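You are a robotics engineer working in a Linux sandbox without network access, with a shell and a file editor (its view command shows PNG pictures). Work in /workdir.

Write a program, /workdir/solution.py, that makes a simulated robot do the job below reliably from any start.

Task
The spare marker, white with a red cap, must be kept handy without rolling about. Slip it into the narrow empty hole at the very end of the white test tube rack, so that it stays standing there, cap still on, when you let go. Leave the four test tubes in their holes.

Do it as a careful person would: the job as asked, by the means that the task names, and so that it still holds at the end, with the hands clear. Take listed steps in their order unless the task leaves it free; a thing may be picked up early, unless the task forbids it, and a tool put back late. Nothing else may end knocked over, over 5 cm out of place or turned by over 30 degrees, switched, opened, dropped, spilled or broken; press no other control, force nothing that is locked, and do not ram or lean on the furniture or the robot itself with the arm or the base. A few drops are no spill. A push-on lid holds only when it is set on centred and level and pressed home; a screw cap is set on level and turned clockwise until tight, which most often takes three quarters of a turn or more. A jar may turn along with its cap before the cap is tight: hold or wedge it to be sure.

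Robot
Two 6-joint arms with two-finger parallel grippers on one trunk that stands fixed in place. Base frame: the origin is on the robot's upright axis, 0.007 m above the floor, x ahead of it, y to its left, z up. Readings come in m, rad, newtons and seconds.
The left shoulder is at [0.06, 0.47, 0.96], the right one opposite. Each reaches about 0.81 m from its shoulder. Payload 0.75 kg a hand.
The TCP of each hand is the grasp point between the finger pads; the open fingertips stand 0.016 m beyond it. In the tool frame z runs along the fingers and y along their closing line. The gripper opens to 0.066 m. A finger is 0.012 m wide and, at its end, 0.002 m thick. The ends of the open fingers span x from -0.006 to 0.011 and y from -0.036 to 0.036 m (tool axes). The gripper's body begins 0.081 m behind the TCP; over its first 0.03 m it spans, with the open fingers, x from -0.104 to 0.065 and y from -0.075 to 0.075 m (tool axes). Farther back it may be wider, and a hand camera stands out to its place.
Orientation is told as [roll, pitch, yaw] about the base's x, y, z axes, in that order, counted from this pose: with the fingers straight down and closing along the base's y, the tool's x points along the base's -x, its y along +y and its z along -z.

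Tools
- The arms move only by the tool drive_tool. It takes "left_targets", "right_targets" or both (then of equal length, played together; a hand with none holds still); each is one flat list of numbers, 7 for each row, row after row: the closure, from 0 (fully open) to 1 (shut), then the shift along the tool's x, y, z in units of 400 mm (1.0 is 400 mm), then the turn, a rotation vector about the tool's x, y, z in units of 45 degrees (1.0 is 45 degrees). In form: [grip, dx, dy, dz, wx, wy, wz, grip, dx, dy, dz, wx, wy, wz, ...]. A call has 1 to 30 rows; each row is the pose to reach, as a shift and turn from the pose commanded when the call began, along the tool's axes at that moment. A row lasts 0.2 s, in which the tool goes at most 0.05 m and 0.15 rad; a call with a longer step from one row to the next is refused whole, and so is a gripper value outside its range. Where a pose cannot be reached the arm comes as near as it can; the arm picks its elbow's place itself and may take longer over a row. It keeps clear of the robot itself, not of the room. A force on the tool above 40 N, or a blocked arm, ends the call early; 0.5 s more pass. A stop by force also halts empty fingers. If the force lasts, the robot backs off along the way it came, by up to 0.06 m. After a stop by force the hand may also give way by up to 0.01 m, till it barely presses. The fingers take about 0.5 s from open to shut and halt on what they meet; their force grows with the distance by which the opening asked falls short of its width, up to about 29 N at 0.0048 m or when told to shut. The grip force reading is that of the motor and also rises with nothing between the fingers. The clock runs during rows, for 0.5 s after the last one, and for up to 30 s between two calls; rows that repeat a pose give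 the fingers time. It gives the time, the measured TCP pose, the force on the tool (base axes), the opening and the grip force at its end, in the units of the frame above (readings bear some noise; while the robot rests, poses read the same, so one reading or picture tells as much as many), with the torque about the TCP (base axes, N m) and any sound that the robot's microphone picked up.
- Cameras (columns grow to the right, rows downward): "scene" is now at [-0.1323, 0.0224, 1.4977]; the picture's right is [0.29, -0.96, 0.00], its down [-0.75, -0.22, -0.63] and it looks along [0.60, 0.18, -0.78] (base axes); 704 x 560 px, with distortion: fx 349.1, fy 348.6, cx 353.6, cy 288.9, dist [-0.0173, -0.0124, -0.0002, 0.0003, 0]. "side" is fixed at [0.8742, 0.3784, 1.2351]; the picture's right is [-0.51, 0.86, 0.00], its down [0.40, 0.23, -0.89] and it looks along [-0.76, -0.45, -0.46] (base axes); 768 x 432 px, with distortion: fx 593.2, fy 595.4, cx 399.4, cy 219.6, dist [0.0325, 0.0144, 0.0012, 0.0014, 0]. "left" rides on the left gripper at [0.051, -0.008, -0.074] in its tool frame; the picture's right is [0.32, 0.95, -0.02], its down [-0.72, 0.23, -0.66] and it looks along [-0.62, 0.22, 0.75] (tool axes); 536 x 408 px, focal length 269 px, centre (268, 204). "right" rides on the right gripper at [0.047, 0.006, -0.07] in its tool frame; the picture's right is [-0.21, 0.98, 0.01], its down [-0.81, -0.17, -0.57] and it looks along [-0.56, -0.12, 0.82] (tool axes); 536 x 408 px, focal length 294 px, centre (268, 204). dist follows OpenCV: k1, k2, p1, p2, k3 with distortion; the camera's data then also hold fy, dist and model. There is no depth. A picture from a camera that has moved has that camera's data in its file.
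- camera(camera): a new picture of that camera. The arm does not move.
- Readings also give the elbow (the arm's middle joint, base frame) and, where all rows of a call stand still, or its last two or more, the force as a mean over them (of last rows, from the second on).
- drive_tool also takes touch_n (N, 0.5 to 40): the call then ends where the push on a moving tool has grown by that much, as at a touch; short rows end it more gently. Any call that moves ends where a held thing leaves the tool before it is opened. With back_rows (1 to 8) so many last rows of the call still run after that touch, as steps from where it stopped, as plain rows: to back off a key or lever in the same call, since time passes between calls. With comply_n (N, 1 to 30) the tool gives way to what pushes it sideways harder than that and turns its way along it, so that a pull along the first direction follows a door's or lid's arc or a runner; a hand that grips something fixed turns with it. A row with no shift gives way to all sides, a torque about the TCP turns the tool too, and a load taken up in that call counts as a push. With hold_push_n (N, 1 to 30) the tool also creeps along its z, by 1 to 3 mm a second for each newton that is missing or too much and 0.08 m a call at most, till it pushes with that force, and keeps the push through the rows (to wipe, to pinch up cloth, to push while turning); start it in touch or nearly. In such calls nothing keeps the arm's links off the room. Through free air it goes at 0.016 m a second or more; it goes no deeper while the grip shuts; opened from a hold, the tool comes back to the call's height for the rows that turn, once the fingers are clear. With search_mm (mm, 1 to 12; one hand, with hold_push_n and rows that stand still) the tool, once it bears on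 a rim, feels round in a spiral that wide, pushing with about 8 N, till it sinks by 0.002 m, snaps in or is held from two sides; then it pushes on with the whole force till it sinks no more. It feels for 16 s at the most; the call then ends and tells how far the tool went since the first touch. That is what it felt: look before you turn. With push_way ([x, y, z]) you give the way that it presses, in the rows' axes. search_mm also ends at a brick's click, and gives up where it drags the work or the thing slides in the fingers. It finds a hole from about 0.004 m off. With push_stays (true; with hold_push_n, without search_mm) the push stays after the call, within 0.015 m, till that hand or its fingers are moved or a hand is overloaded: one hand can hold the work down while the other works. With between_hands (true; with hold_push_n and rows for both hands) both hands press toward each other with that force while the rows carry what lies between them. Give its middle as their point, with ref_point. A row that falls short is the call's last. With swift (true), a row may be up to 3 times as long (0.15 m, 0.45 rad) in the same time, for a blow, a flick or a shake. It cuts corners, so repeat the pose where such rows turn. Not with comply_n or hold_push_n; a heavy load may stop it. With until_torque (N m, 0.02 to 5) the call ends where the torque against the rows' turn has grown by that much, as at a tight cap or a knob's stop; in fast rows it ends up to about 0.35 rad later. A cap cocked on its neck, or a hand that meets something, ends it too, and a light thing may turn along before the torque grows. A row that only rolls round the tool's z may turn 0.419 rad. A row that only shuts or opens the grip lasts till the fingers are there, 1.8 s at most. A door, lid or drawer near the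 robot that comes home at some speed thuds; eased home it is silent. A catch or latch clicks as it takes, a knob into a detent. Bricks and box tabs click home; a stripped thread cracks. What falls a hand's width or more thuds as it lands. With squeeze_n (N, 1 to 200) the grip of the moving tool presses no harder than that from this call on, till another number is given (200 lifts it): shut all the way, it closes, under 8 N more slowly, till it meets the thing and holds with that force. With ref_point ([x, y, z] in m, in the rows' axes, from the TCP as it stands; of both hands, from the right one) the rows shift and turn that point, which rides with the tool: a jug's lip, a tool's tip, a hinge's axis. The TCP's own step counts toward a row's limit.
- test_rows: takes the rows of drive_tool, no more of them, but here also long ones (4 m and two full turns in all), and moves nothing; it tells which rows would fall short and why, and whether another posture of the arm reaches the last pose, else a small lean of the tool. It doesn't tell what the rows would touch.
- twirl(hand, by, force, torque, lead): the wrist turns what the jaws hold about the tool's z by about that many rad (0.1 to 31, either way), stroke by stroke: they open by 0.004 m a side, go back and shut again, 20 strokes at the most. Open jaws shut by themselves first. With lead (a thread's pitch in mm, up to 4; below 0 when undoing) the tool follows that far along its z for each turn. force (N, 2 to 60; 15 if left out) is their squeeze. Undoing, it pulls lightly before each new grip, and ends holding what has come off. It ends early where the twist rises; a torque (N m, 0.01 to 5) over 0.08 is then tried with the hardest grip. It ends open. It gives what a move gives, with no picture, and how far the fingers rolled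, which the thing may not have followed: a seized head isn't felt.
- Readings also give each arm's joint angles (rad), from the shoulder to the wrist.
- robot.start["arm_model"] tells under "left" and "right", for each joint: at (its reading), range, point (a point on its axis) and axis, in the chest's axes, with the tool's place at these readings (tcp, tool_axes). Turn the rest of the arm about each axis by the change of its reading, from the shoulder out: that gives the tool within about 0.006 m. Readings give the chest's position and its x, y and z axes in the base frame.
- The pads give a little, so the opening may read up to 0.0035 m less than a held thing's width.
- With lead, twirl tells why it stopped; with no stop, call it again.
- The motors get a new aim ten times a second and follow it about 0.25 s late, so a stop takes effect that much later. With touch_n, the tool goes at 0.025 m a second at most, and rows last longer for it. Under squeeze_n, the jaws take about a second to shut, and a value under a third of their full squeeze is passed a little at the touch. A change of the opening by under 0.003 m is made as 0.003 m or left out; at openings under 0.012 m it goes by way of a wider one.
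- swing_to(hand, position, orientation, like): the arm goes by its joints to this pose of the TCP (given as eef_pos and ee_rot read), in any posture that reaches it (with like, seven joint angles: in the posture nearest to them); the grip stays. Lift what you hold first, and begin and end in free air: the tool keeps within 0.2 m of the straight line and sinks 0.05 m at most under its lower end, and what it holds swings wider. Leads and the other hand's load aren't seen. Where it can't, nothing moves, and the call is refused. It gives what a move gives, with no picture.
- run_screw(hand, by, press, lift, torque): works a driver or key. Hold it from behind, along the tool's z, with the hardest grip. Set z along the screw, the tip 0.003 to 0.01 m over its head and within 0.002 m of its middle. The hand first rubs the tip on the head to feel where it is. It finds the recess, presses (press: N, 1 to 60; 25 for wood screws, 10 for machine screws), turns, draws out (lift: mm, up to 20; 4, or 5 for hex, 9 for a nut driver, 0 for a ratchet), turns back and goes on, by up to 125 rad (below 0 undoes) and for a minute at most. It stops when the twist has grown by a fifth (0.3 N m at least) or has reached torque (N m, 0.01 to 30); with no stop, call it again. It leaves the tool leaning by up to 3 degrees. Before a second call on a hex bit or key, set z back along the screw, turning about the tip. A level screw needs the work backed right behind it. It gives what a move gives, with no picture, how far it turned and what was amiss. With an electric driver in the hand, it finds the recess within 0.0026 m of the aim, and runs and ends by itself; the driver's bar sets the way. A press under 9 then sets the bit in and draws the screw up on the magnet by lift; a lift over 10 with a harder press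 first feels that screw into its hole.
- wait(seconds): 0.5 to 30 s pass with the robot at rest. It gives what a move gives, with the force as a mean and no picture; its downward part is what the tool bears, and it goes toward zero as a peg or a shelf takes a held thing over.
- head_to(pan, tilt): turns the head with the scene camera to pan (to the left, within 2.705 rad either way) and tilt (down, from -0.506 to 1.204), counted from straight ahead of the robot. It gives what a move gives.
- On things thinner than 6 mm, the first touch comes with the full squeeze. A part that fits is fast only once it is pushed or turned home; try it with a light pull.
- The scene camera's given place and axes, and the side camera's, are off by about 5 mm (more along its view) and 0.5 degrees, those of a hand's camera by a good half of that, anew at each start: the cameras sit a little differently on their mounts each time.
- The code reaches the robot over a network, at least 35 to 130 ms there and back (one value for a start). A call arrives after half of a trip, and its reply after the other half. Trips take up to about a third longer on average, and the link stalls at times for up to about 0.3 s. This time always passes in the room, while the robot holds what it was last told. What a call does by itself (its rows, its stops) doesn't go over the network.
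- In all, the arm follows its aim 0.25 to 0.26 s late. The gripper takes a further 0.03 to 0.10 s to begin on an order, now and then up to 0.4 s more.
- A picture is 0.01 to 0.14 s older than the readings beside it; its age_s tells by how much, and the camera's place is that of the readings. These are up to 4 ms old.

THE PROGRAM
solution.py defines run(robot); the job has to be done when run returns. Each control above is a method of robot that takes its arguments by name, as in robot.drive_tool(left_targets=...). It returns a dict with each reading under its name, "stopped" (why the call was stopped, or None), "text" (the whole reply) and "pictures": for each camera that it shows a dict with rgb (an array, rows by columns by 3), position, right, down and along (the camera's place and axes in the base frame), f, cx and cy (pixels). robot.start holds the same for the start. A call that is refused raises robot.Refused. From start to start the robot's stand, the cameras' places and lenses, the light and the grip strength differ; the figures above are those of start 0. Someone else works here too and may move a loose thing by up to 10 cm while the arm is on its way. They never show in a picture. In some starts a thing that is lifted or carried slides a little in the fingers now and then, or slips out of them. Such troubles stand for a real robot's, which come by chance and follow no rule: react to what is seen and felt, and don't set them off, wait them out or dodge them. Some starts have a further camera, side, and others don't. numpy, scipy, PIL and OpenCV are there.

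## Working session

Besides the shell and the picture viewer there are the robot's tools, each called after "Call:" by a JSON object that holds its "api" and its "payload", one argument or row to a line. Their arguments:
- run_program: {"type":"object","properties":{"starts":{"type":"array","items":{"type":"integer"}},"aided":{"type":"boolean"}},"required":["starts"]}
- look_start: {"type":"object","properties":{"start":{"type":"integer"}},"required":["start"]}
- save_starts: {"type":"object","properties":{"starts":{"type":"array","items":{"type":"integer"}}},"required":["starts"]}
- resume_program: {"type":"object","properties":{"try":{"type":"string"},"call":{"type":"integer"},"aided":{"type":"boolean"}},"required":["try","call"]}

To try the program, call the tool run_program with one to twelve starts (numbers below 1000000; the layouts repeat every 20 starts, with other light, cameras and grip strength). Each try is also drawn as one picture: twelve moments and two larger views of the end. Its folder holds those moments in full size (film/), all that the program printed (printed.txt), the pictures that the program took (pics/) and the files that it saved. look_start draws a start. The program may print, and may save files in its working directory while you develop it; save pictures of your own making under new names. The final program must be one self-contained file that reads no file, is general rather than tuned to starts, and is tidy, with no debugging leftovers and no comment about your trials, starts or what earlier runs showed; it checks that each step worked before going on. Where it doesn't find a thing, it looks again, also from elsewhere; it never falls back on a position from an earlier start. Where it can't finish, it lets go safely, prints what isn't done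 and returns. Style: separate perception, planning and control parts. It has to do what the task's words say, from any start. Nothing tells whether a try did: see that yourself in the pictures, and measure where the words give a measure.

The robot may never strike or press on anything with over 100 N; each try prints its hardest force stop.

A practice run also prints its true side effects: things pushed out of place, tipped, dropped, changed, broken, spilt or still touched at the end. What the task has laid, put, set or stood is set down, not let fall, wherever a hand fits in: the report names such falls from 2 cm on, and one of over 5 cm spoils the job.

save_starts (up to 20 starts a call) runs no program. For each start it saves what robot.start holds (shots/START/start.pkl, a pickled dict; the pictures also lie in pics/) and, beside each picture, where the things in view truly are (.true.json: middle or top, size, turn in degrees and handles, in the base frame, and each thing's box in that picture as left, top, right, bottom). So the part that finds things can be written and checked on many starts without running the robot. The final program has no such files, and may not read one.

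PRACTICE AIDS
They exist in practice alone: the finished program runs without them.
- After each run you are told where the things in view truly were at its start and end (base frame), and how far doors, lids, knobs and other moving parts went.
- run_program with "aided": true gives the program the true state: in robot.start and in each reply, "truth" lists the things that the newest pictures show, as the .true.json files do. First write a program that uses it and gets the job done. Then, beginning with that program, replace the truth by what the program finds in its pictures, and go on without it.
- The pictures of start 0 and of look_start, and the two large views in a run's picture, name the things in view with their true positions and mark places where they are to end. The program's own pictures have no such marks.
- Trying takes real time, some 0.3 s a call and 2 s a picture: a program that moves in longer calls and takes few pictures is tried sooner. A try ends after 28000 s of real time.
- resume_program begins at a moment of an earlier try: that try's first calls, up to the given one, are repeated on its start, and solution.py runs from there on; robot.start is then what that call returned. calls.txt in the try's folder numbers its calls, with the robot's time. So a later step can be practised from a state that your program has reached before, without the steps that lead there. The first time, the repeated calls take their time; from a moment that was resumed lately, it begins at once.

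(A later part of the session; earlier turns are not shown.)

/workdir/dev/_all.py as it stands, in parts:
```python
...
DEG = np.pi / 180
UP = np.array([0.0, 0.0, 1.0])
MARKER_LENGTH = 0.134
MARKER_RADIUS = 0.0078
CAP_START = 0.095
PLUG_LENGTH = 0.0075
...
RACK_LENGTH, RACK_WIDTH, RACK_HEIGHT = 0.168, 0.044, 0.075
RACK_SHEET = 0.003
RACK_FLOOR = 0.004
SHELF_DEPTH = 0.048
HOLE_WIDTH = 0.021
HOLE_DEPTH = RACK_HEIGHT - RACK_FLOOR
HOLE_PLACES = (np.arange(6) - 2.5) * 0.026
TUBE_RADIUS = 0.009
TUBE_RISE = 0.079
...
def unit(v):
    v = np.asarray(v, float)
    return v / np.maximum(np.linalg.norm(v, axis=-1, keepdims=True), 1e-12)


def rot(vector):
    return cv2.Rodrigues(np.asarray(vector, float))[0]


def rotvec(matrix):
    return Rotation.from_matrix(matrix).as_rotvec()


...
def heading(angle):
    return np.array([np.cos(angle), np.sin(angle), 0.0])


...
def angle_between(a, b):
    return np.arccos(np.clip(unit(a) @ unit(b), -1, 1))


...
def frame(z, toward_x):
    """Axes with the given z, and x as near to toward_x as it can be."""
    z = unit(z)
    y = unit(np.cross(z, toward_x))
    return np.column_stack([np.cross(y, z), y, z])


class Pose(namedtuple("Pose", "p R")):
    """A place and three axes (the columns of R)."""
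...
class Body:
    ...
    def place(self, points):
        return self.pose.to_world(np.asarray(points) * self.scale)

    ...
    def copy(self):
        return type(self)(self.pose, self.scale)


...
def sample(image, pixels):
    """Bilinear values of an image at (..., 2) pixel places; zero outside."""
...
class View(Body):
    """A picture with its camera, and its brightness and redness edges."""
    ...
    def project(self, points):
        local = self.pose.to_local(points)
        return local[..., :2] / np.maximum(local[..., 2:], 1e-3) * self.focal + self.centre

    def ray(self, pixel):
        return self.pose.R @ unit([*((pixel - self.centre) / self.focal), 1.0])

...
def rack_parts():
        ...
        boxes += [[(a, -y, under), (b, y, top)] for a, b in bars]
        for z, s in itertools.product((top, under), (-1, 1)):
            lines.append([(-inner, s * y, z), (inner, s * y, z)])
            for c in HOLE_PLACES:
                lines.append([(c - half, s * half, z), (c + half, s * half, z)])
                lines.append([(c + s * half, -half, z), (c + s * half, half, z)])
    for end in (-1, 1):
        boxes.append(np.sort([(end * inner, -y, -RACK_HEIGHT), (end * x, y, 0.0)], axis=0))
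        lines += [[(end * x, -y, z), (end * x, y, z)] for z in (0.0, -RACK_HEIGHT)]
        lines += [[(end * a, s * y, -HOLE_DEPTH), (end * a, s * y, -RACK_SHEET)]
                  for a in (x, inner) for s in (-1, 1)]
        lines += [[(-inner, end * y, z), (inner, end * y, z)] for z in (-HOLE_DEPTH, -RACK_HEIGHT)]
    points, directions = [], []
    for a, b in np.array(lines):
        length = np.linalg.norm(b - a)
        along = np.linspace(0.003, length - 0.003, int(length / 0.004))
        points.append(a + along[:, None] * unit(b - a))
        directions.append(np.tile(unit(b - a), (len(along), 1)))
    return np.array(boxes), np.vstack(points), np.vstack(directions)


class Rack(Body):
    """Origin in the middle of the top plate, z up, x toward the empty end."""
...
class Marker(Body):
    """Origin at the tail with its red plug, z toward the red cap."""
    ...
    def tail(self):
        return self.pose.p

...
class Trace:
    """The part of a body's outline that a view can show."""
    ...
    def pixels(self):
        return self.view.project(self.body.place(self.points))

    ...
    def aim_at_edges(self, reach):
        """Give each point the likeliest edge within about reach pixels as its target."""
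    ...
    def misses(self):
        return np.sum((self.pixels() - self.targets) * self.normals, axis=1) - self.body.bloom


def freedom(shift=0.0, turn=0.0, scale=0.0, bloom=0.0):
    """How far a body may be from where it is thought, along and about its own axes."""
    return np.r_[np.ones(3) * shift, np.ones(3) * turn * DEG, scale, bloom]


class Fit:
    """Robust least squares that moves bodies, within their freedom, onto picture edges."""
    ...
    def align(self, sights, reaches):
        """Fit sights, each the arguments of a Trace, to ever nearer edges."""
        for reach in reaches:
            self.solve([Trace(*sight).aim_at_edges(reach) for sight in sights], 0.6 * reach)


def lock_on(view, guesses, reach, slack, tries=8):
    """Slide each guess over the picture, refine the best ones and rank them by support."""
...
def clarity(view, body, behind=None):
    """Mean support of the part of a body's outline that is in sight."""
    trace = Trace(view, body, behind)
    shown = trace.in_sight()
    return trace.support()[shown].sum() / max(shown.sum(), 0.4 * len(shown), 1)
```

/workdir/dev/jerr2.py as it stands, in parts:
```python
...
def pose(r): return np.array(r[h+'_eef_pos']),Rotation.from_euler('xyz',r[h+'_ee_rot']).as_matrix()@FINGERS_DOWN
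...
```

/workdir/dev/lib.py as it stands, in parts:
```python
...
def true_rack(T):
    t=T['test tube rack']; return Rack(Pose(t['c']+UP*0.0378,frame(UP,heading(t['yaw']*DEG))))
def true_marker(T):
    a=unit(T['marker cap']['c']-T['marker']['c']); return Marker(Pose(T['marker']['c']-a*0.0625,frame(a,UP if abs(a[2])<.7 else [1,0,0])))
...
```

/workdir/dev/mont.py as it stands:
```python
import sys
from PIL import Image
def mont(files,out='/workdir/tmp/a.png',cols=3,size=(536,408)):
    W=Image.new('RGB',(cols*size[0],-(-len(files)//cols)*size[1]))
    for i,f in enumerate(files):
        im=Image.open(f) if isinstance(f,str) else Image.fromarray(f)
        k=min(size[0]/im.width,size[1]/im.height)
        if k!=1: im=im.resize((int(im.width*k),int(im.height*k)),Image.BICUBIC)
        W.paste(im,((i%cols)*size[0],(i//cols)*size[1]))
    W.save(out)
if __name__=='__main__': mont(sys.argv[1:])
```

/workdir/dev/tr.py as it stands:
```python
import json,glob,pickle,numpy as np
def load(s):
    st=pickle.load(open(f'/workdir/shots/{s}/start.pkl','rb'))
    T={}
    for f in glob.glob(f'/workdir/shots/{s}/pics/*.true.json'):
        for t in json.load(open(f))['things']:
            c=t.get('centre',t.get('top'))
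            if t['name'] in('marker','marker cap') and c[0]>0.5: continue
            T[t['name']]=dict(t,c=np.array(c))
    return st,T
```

View /workdir/tmp/a.png

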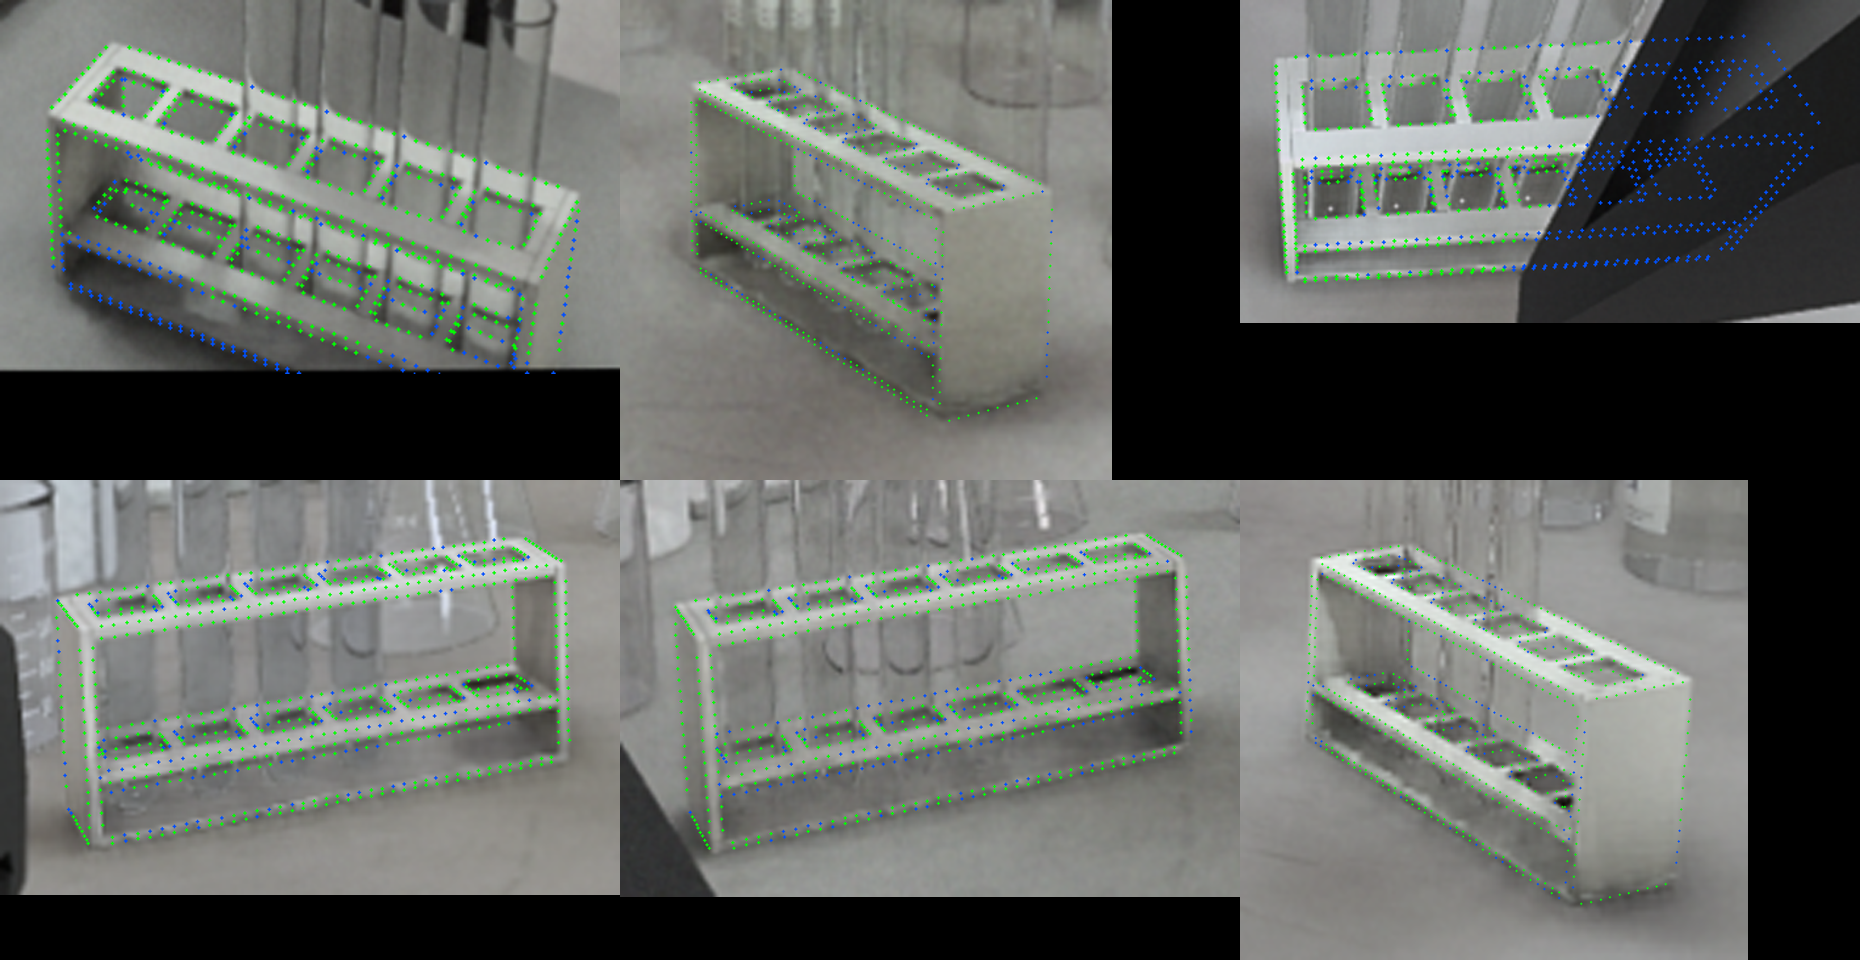

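```bash
cd /workdir/src && python3 - <<'E'
s=open('1_geometry.py').read()
s=s.replace("RACK_SHEET = 0.003\nRACK_FLOOR = 0.004\nSHELF_DEPTH = 0.048","RACK_SHEET = 0.004\nSHELF_DEPTH = 0.0488").replace("RACK_HEIGHT - RACK_FLOOR","RACK_HEIGHT - RACK_SHEET")
open('1_geometry.py','w').write(s)
s=open('2_vision.py').read()
s=s.replace("        lines += [[(end * x, -y, z), (end * x, y, z)] for z in (0.0, -RACK_HEIGHT)]\n","        lines.append([(end * x, -y, 0.0), (end * x, y, 0.0)])\n")
s=s.replace("        lines += [[(-inner, end * y, z), (inner, end * y, z)] for z in (-HOLE_DEPTH, -RACK_HEIGHT)]\n","")
open('2_vision.py','w').write(s)
E
cat > 3_finders.py <<'E'
# ---------------------------------------------------------------------------
# Perception: finding the marker and the rack
# ---------------------------------------------------------------------------

CLEAR_MARKER = 0.6
CLEAR_RACK = 0.45


def red_blobs(view):
    """Centre and area of the red patches in a view, largest first."""
    red = (view.redness > 0.1) & (view.redness > 0.22 * view.rgb[..., 0])
    count, labels, stats, _ = cv2.connectedComponentsWithStats(red.astype(np.uint8))
    blobs = []
    for label in 1 + np.argsort(-stats[1:count, cv2.CC_STAT_AREA])[:40]:
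        rows, columns = np.nonzero(labels == label)
        strength = view.redness[rows, columns]
        core = strength > 0.45 * np.percentile(strength, 80)
        if len(strength) >= 3:
            blobs.append((np.array([columns[core].mean(), rows[core].mean()]), core.sum()))
    return blobs


def find_lying_marker(view):
    """The marker lying level: a red cap and a red plug with white between them."""
    cap_middle, plug_middle = (CAP_START + MARKER_LENGTH) / 2, PLUG_LENGTH / 2
    found = []
    for (cap_pixel, cap_area), (plug_pixel, plug_area) in itertools.combinations(red_blobs(view), 2):
        rays = np.array([view.ray(cap_pixel), view.ray(plug_pixel)])
        if rays[:, 2].max() > -0.2 or plug_area > 0.7 * cap_area:
            continue
        rays /= -rays[:, 2:]
        cap, plug = view.pose.p + rays * (cap_middle - plug_middle) / np.linalg.norm(rays[0] - rays[1])
        axis = unit(cap - plug)
        marker = Marker(Pose(plug - axis * plug_middle, frame(axis, UP)))
        trace = Trace(view, marker)
        hull = cv2.convexHull(trace.pixels()[trace.points[:, 2] >= CAP_START].astype(np.float32))
        if not 0.5 < cap_area / max(cv2.contourArea(hull), 1) < 1.7 or np.linalg.norm(cap - view.pose.p) > 1.3:
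            continue
        reach = max(2.0, 0.2 * np.sqrt(cap_area))
        tilt = 6.0 if cap_area > 600 else 0.0
        Fit({marker: freedom(0.02, (8, tilt, 0), bloom=0.5)}).align([(view, marker)], (reach, reach, 3, 2, 2))
        barrel = sample(view.rgb, view.project(marker.place(np.outer(np.linspace(0.02, 0.08, 13), UP))))
        white = np.median(barrel.min(axis=1)) > 0.55 and np.median(np.ptp(barrel, axis=1)) < 0.25
        if white:
            found.append((clarity(view, marker), marker))
    score, marker = max(found, key=lambda f: f[0], default=(0, None))
    return marker if score > CLEAR_MARKER else None


def find_rack_on_bench(view, bench):
    """The rack anywhere within the arms' reach; which end is empty is left open."""
    guesses = [Rack(Pose(np.array([x, y, bench + RACK_HEIGHT]), frame(UP, heading(yaw))))
               for yaw in np.arange(-180, 0, 5) * DEG
               for y in np.arange(-0.4, 0.41, 0.1) for x in np.arange(0.3, 0.61, 0.1)]
    reach = int(0.08 * view.focal[0])
    _, rack = lock_on(view, guesses, reach, freedom((0.05, 0.05, 0.01), (1, 1, 5)), tries=12)[0]
    return rack if clarity(view, rack) > CLEAR_RACK else None


def find_rack_near(view, expected, reach=55):
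    """The rack in a hand camera's view, near to where it is expected."""
    sight = expected.pose.p - view.pose.p
    axes = frame(sight, expected.pose.R[:, 0])
    guesses = [Rack(Pose(expected.pose.p + sight * farther, rot(axes @ turn * DEG) @ expected.pose.R))
               for turn in itertools.product((0, -5, 5), (0, -5, 5), np.arange(-10, 10.1, 2.5))
               for farther in (0, -0.04, 0.04, -0.08, 0.08)]
    _, rack = lock_on(view, guesses, reach, freedom(0.03, 10), tries=12)[0]
    return rack if clarity(view, rack) > CLEAR_RACK else None


def find_marker_near(view, expected, reach=60):
    """The marker, near to where it is expected."""
    sight = expected.tail - view.pose.p
    axes = frame(sight, expected.axis)
    guesses = [Marker(Pose(expected.tail + sight * farther, rot(axes @ turn * DEG) @ expected.pose.R), expected.scale)
               for turn in itertools.product([0], [0], np.arange(-20, 20.1, 1.0))
               for farther in np.arange(-0.14, 0.141, 0.02)]
    _, marker = lock_on(view, guesses, reach, freedom(0.02, (4, 4, 0), bloom=0.5), tries=4)[0]
    return marker if clarity(view, marker) > CLEAR_MARKER else None


def tube_signs(view, rack):
    """For each hole, from 0 to 1, how clearly a glass rim shows above it."""
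    ring = np.array([heading(a) for a in np.arange(0, 360, 15) * DEG])
    leans = np.array(list(itertools.product(*[np.arange(-0.004, 0.0041, 0.0007)] * 2, [TUBE_RISE])))
    signs = []
    for x in HOLE_PLACES:
        inside, rim, outside = (
            sample(view.brightness, view.project(rack.place(leans[:, None] + [x, 0, 0] + ring * r)))
            for r in TUBE_RADIUS + np.array([-0.002, 0, 0.002]))
        ridge = np.maximum(np.minimum(inside, outside) - rim, rim - np.maximum(inside, outside))
        signs.append(np.clip(ridge / 0.08, 0, 1).mean(axis=1).max())
    return np.array(signs)


def point_to_empty_end(view, rack):
    """The rack with its x toward the end that holds no tubes, if that is plain."""
    signs = tube_signs(view, rack)
    contrast = signs[:2].mean() - signs[-2:].mean()
    if abs(contrast) < 0.2:
        return None
    return rack if contrast > 0 else Rack(Pose(rack.pose.p, rack.pose.R @ rot(UP * np.pi)))


E
cd ../dev; cat > t3.py <<'E'
from lib import *
import _all
D=[]
for s in list(range(20))+[20,41,62,1003,50004]:
    st,T=load(s); m0=true_marker(T); r0=true_rack(T); line=f'{s}'
    for c in('scene','right','side'):
        v=View(st['pictures'][c]); m=find_lying_marker(v)
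        if m is None: line+=f' | {c} -'; continue
        line+=f' | {c} {clarity(v,m):.2f}'
        if c=='scene':
            t=time.time(); r=find_rack_on_bench(v,m.tail[2]-MARKER_RADIUS)
            line+=f' {((m.tail-m0.tail)*1e3).round()} {angle_between(m.axis,m0.axis)/DEG:.0f}'
            line+=' rack '+('NONE' if r is None else f'{clarity(v,r):.2f} {((r.pose.p-r0.pose.p)*1e3).round()} {rotvec(r.pose.R@r0.pose.R.T)[2]/DEG:.0f} t{time.time()-t:.0f}')
        elif clarity(v,m)>.85: D.append((v,m))
    k=[k for k in pickle.load(open('keep.pkl','rb')) if k[:2]==(s,'left')][0]
    print(line,tube_signs(View(st['pictures']['left']),Rack(Pose(*k[2:]))))
P=dict(pl=.0075,pr=.0073,cs=.095,cr=.0078)
def ev(P):
    Marker.red_parts=((0.,P['pl'],P['pr']),(P['cs'],MARKER_LENGTH,P['cr'])); o=[];b=[]
    for v,m in D:
        m=m.copy(); Fit({m:freedom(.02,(5,5,0),bloom=.5)}).align([(v,m)],(2,2)); t=Trace(v,m).aim_at_edges(2); o.append(np.mean(t.weights*np.exp(-(t.misses()/.4)**2))); b.append(m.bloom)
    return np.mean(o),np.mean(b)
for k,vals in[('pl',[6.5,7,7.5,8,8.5]),('pr',[6.8,7,7.2,7.4,7.6,7.8]),('cs',[94.5,95,95.5,96,96.5]),('cr',[7.4,7.6,7.8,8,8.2]),('pl',[6.5,7,7.5,8,8.5]),('pr',[6.8,7,7.2,7.4,7.6,7.8])]:
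    res=[ev(dict(P,**{k:v/1e3})) for v in vals]; print(k,' '.join(f'{v}:{a:.3f}({b:.2f})' for v,(a,b) in zip(vals,res))); P[k]=vals[int(np.argmax([r[0] for r in res]))]/1e3
E
time python3 t3.py
```

```text
0 | scene 0.89 [ -4. -18.   2.] 0 rack 0.70 [ -6. -18.   4.] -0 t4 | right 0.96 | side 0.90 [0.84 0.82 0.83 0.79 0.17 0.11]
1 | scene 0.83 [-8. -3.  7.] 0 rack 0.67 [-4. -4.  1.] 0 t4 | right 0.96 | side 0.86 [0.87 0.52 0.27 0.2  0.14 0.08]
2 | scene 0.86 [-1. -6.  5.] 0 rack 0.71 [ 2. -8.  3.] -1 t4 | right - | side 0.89 [0.88 0.88 0.87 0.84 0.07 0.04]
3 | scene 0.86 [1. 9. 0.] 0 rack 0.60 [ 1.  9. -4.] -0 t4 | right - | side 0.78 [0.79 0.82 0.83 0.77 0.04 0.14]
4 | scene 0.89 [-2.  3. -3.] 0 rack 0.70 [-0.  2. -4.] -0 t4 | right 0.74 | side 0.95 [0.77 0.7  0.74 0.75 0.15 0.2 ]
5 | scene 0.90 [-3.  2.  6.] 1 rack 0.69 [-4.  0.  5.] 0 t4 | right - | side 0.97 [0.74 0.69 0.74 0.69 0.09 0.03]
6 | scene 0.91 [ 4.  0. -1.] 0 rack 0.67 [ 0.  1. -1.] 1 t4 | right 0.97 | side 0.92 [0.77 0.76 0.9  0.76 0.08 0.13]
7 | scene 0.88 [-7.  0.  4.] 0 rack 0.69 [-10.  -1.   5.] 1 t4 | right - | side 0.93 [0.81 0.88 0.78 0.85 0.12 0.17]
8 | scene 0.91 [ 6. -6.  2.] 0 rack 0.75 [ 5. -7.  6.] -1 t5 | right 0.97 | side 0.93 [0.74 0.71 0.77 0.71 0.01 0.18]
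9 | scene 0.91 [ 4. -3. -4.] 0 rack 0.74 [ 2. -2. -1.] -0 t5 | right - | side 0.80 [0.84 0.77 0.22 0.2  0.14 0.1 ]
10 | scene 0.89 [-5.  8. 15.] 0 rack 0.73 [-5.  7. 15.] 0 t4 | right - | side 0.86 [0.6  0.67 0.62 0.64 0.08 0.1 ]
11 | scene 0.91 [-0.  2. 16.] 1 rack 0.77 [-0.  1. 14.] -0 t5 | right - | side 0.93 [0.81 0.85 0.82 0.79 0.23 0.27]
12 | scene 0.90 [ 1. -4. -2.] 0 rack 0.75 [-6. -4.  2.] 1 t5 | right 0.95 | side 0.94 [0.95 0.88 0.84 0.35 0.34 0.22]
13 | scene 0.90 [-4. -2. -7.] 0 rack 0.69 [-7. -1. -4.] 0 t4 | right 0.97 | side 0.97 [0.74 0.76 0.79 0.78 0.03 0.05]
14 | scene 0.88 [-9. -1.  4.] 0 rack 0.64 [ 1. -1. -6.] -2 t4 | right 0.93 | side - [0.76 0.75 0.78 0.77 0.24 0.26]
15 | scene 0.87 [ 6. -6.  4.] 1 rack 0.69 [ 8. -7.  6.] -2 t4 | right - | side - [0.18 0.6  0.79 0.76 0.19 0.15]
16 | scene 0.91 [  1.  -3. -12.] 1 rack 0.73 [ -4.  -2. -10.] 1 t4 | right - | side 0.92 [0.99 0.98 1.   1.   0.15 0.13]
17 | scene 0.88 [-2.  3.  9.] 0 rack 0.71 [-4.  2.  8.] 1 t4 | right 0.98 | side 0.95 [0.87 0.85 0.8  0.82 0.08 0.21]
18 | scene 0.92 [ -6.   2. -19.] 0 rack 0.69 [-10.   3. -12.] -2 t4 | right 0.99 | side 0.97 [0.92 0.96 0.95 0.84 0.24 0.28]
19 | scene 0.91 [3. 3. 4.] 0 rack 0.77 [2. 2. 8.] -1 t5 | right - | side 0.91 [0.49 0.74 0.95 0.84 0.04 0.23]
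20 | scene 0.88 [2. 1. 9.] 0 rack 0.73 [5. 1. 4.] 0 t5 | right - | side - [0.7  0.73 0.72 0.77 0.13 0.13]
41 | scene 0.90 [-0.  1.  1.] 1 rack 0.69 [-0.  1.  1.] 0 t4 | right 0.92 | side 0.96 [0.83 0.8  0.81 0.79 0.25 0.2 ]
62 | scene 0.90 [-2.  3.  5.] 0 rack 0.71 [-3.  3.  5.] -1 t4 | right 0.97 | side 0.97 [0.85 0.84 0.84 0.28 0.24 0.22]
1003 | scene 0.90 [12.  6. -6.] 1 rack 0.73 [11.  6. -7.] -0 t4 | right 0.89 | side 0.95 [0.7  0.71 0.68 0.75 0.04 0.17]
50004 | scene 0.83 [ 2.  5. 23.] 0 rack 0.75 [ 9.  5. 11.] -0 t5 | right 0.79 | side 0.97 [0.77 0.8  0.83 0.76 0.08 0.26]
pl 6.5:0.547(-0.08) 7:0.567(-0.10) 7.5:0.606(-0.14) 8:0.634(-0.19) 8.5:0.664(-0.26)
pr 6.8:0.614(-0.24) 7:0.627(-0.24) 7.2:0.650(-0.25) 7.4:0.679(-0.26) 7.6:0.708(-0.28) 7.8:0.731(-0.29)
cs 94.5:0.743(-0.32) 95:0.731(-0.29) 95.5:0.704(-0.27) 96:0.670(-0.25) 96.5:0.626(-0.23)
cr 7.4:0.724(-0.16) 7.6:0.757(-0.24) 7.8:0.743(-0.32) 8:0.684(-0.41) 8.2:0.600(-0.49)
pl 6.5:0.696(-0.06) 7:0.718(-0.09) 7.5:0.744(-0.13) 8:0.758(-0.19) 8.5:0.757(-0.24)
pr 6.8:0.643(-0.12) 7:0.666(-0.13) 7.2:0.695(-0.14) 7.4:0.726(-0.15) 7.6:0.749(-0.17) 7.8:0.758(-0.19)
real	2m4.553s
user	2m2.588s
sys	0m0.636s
```

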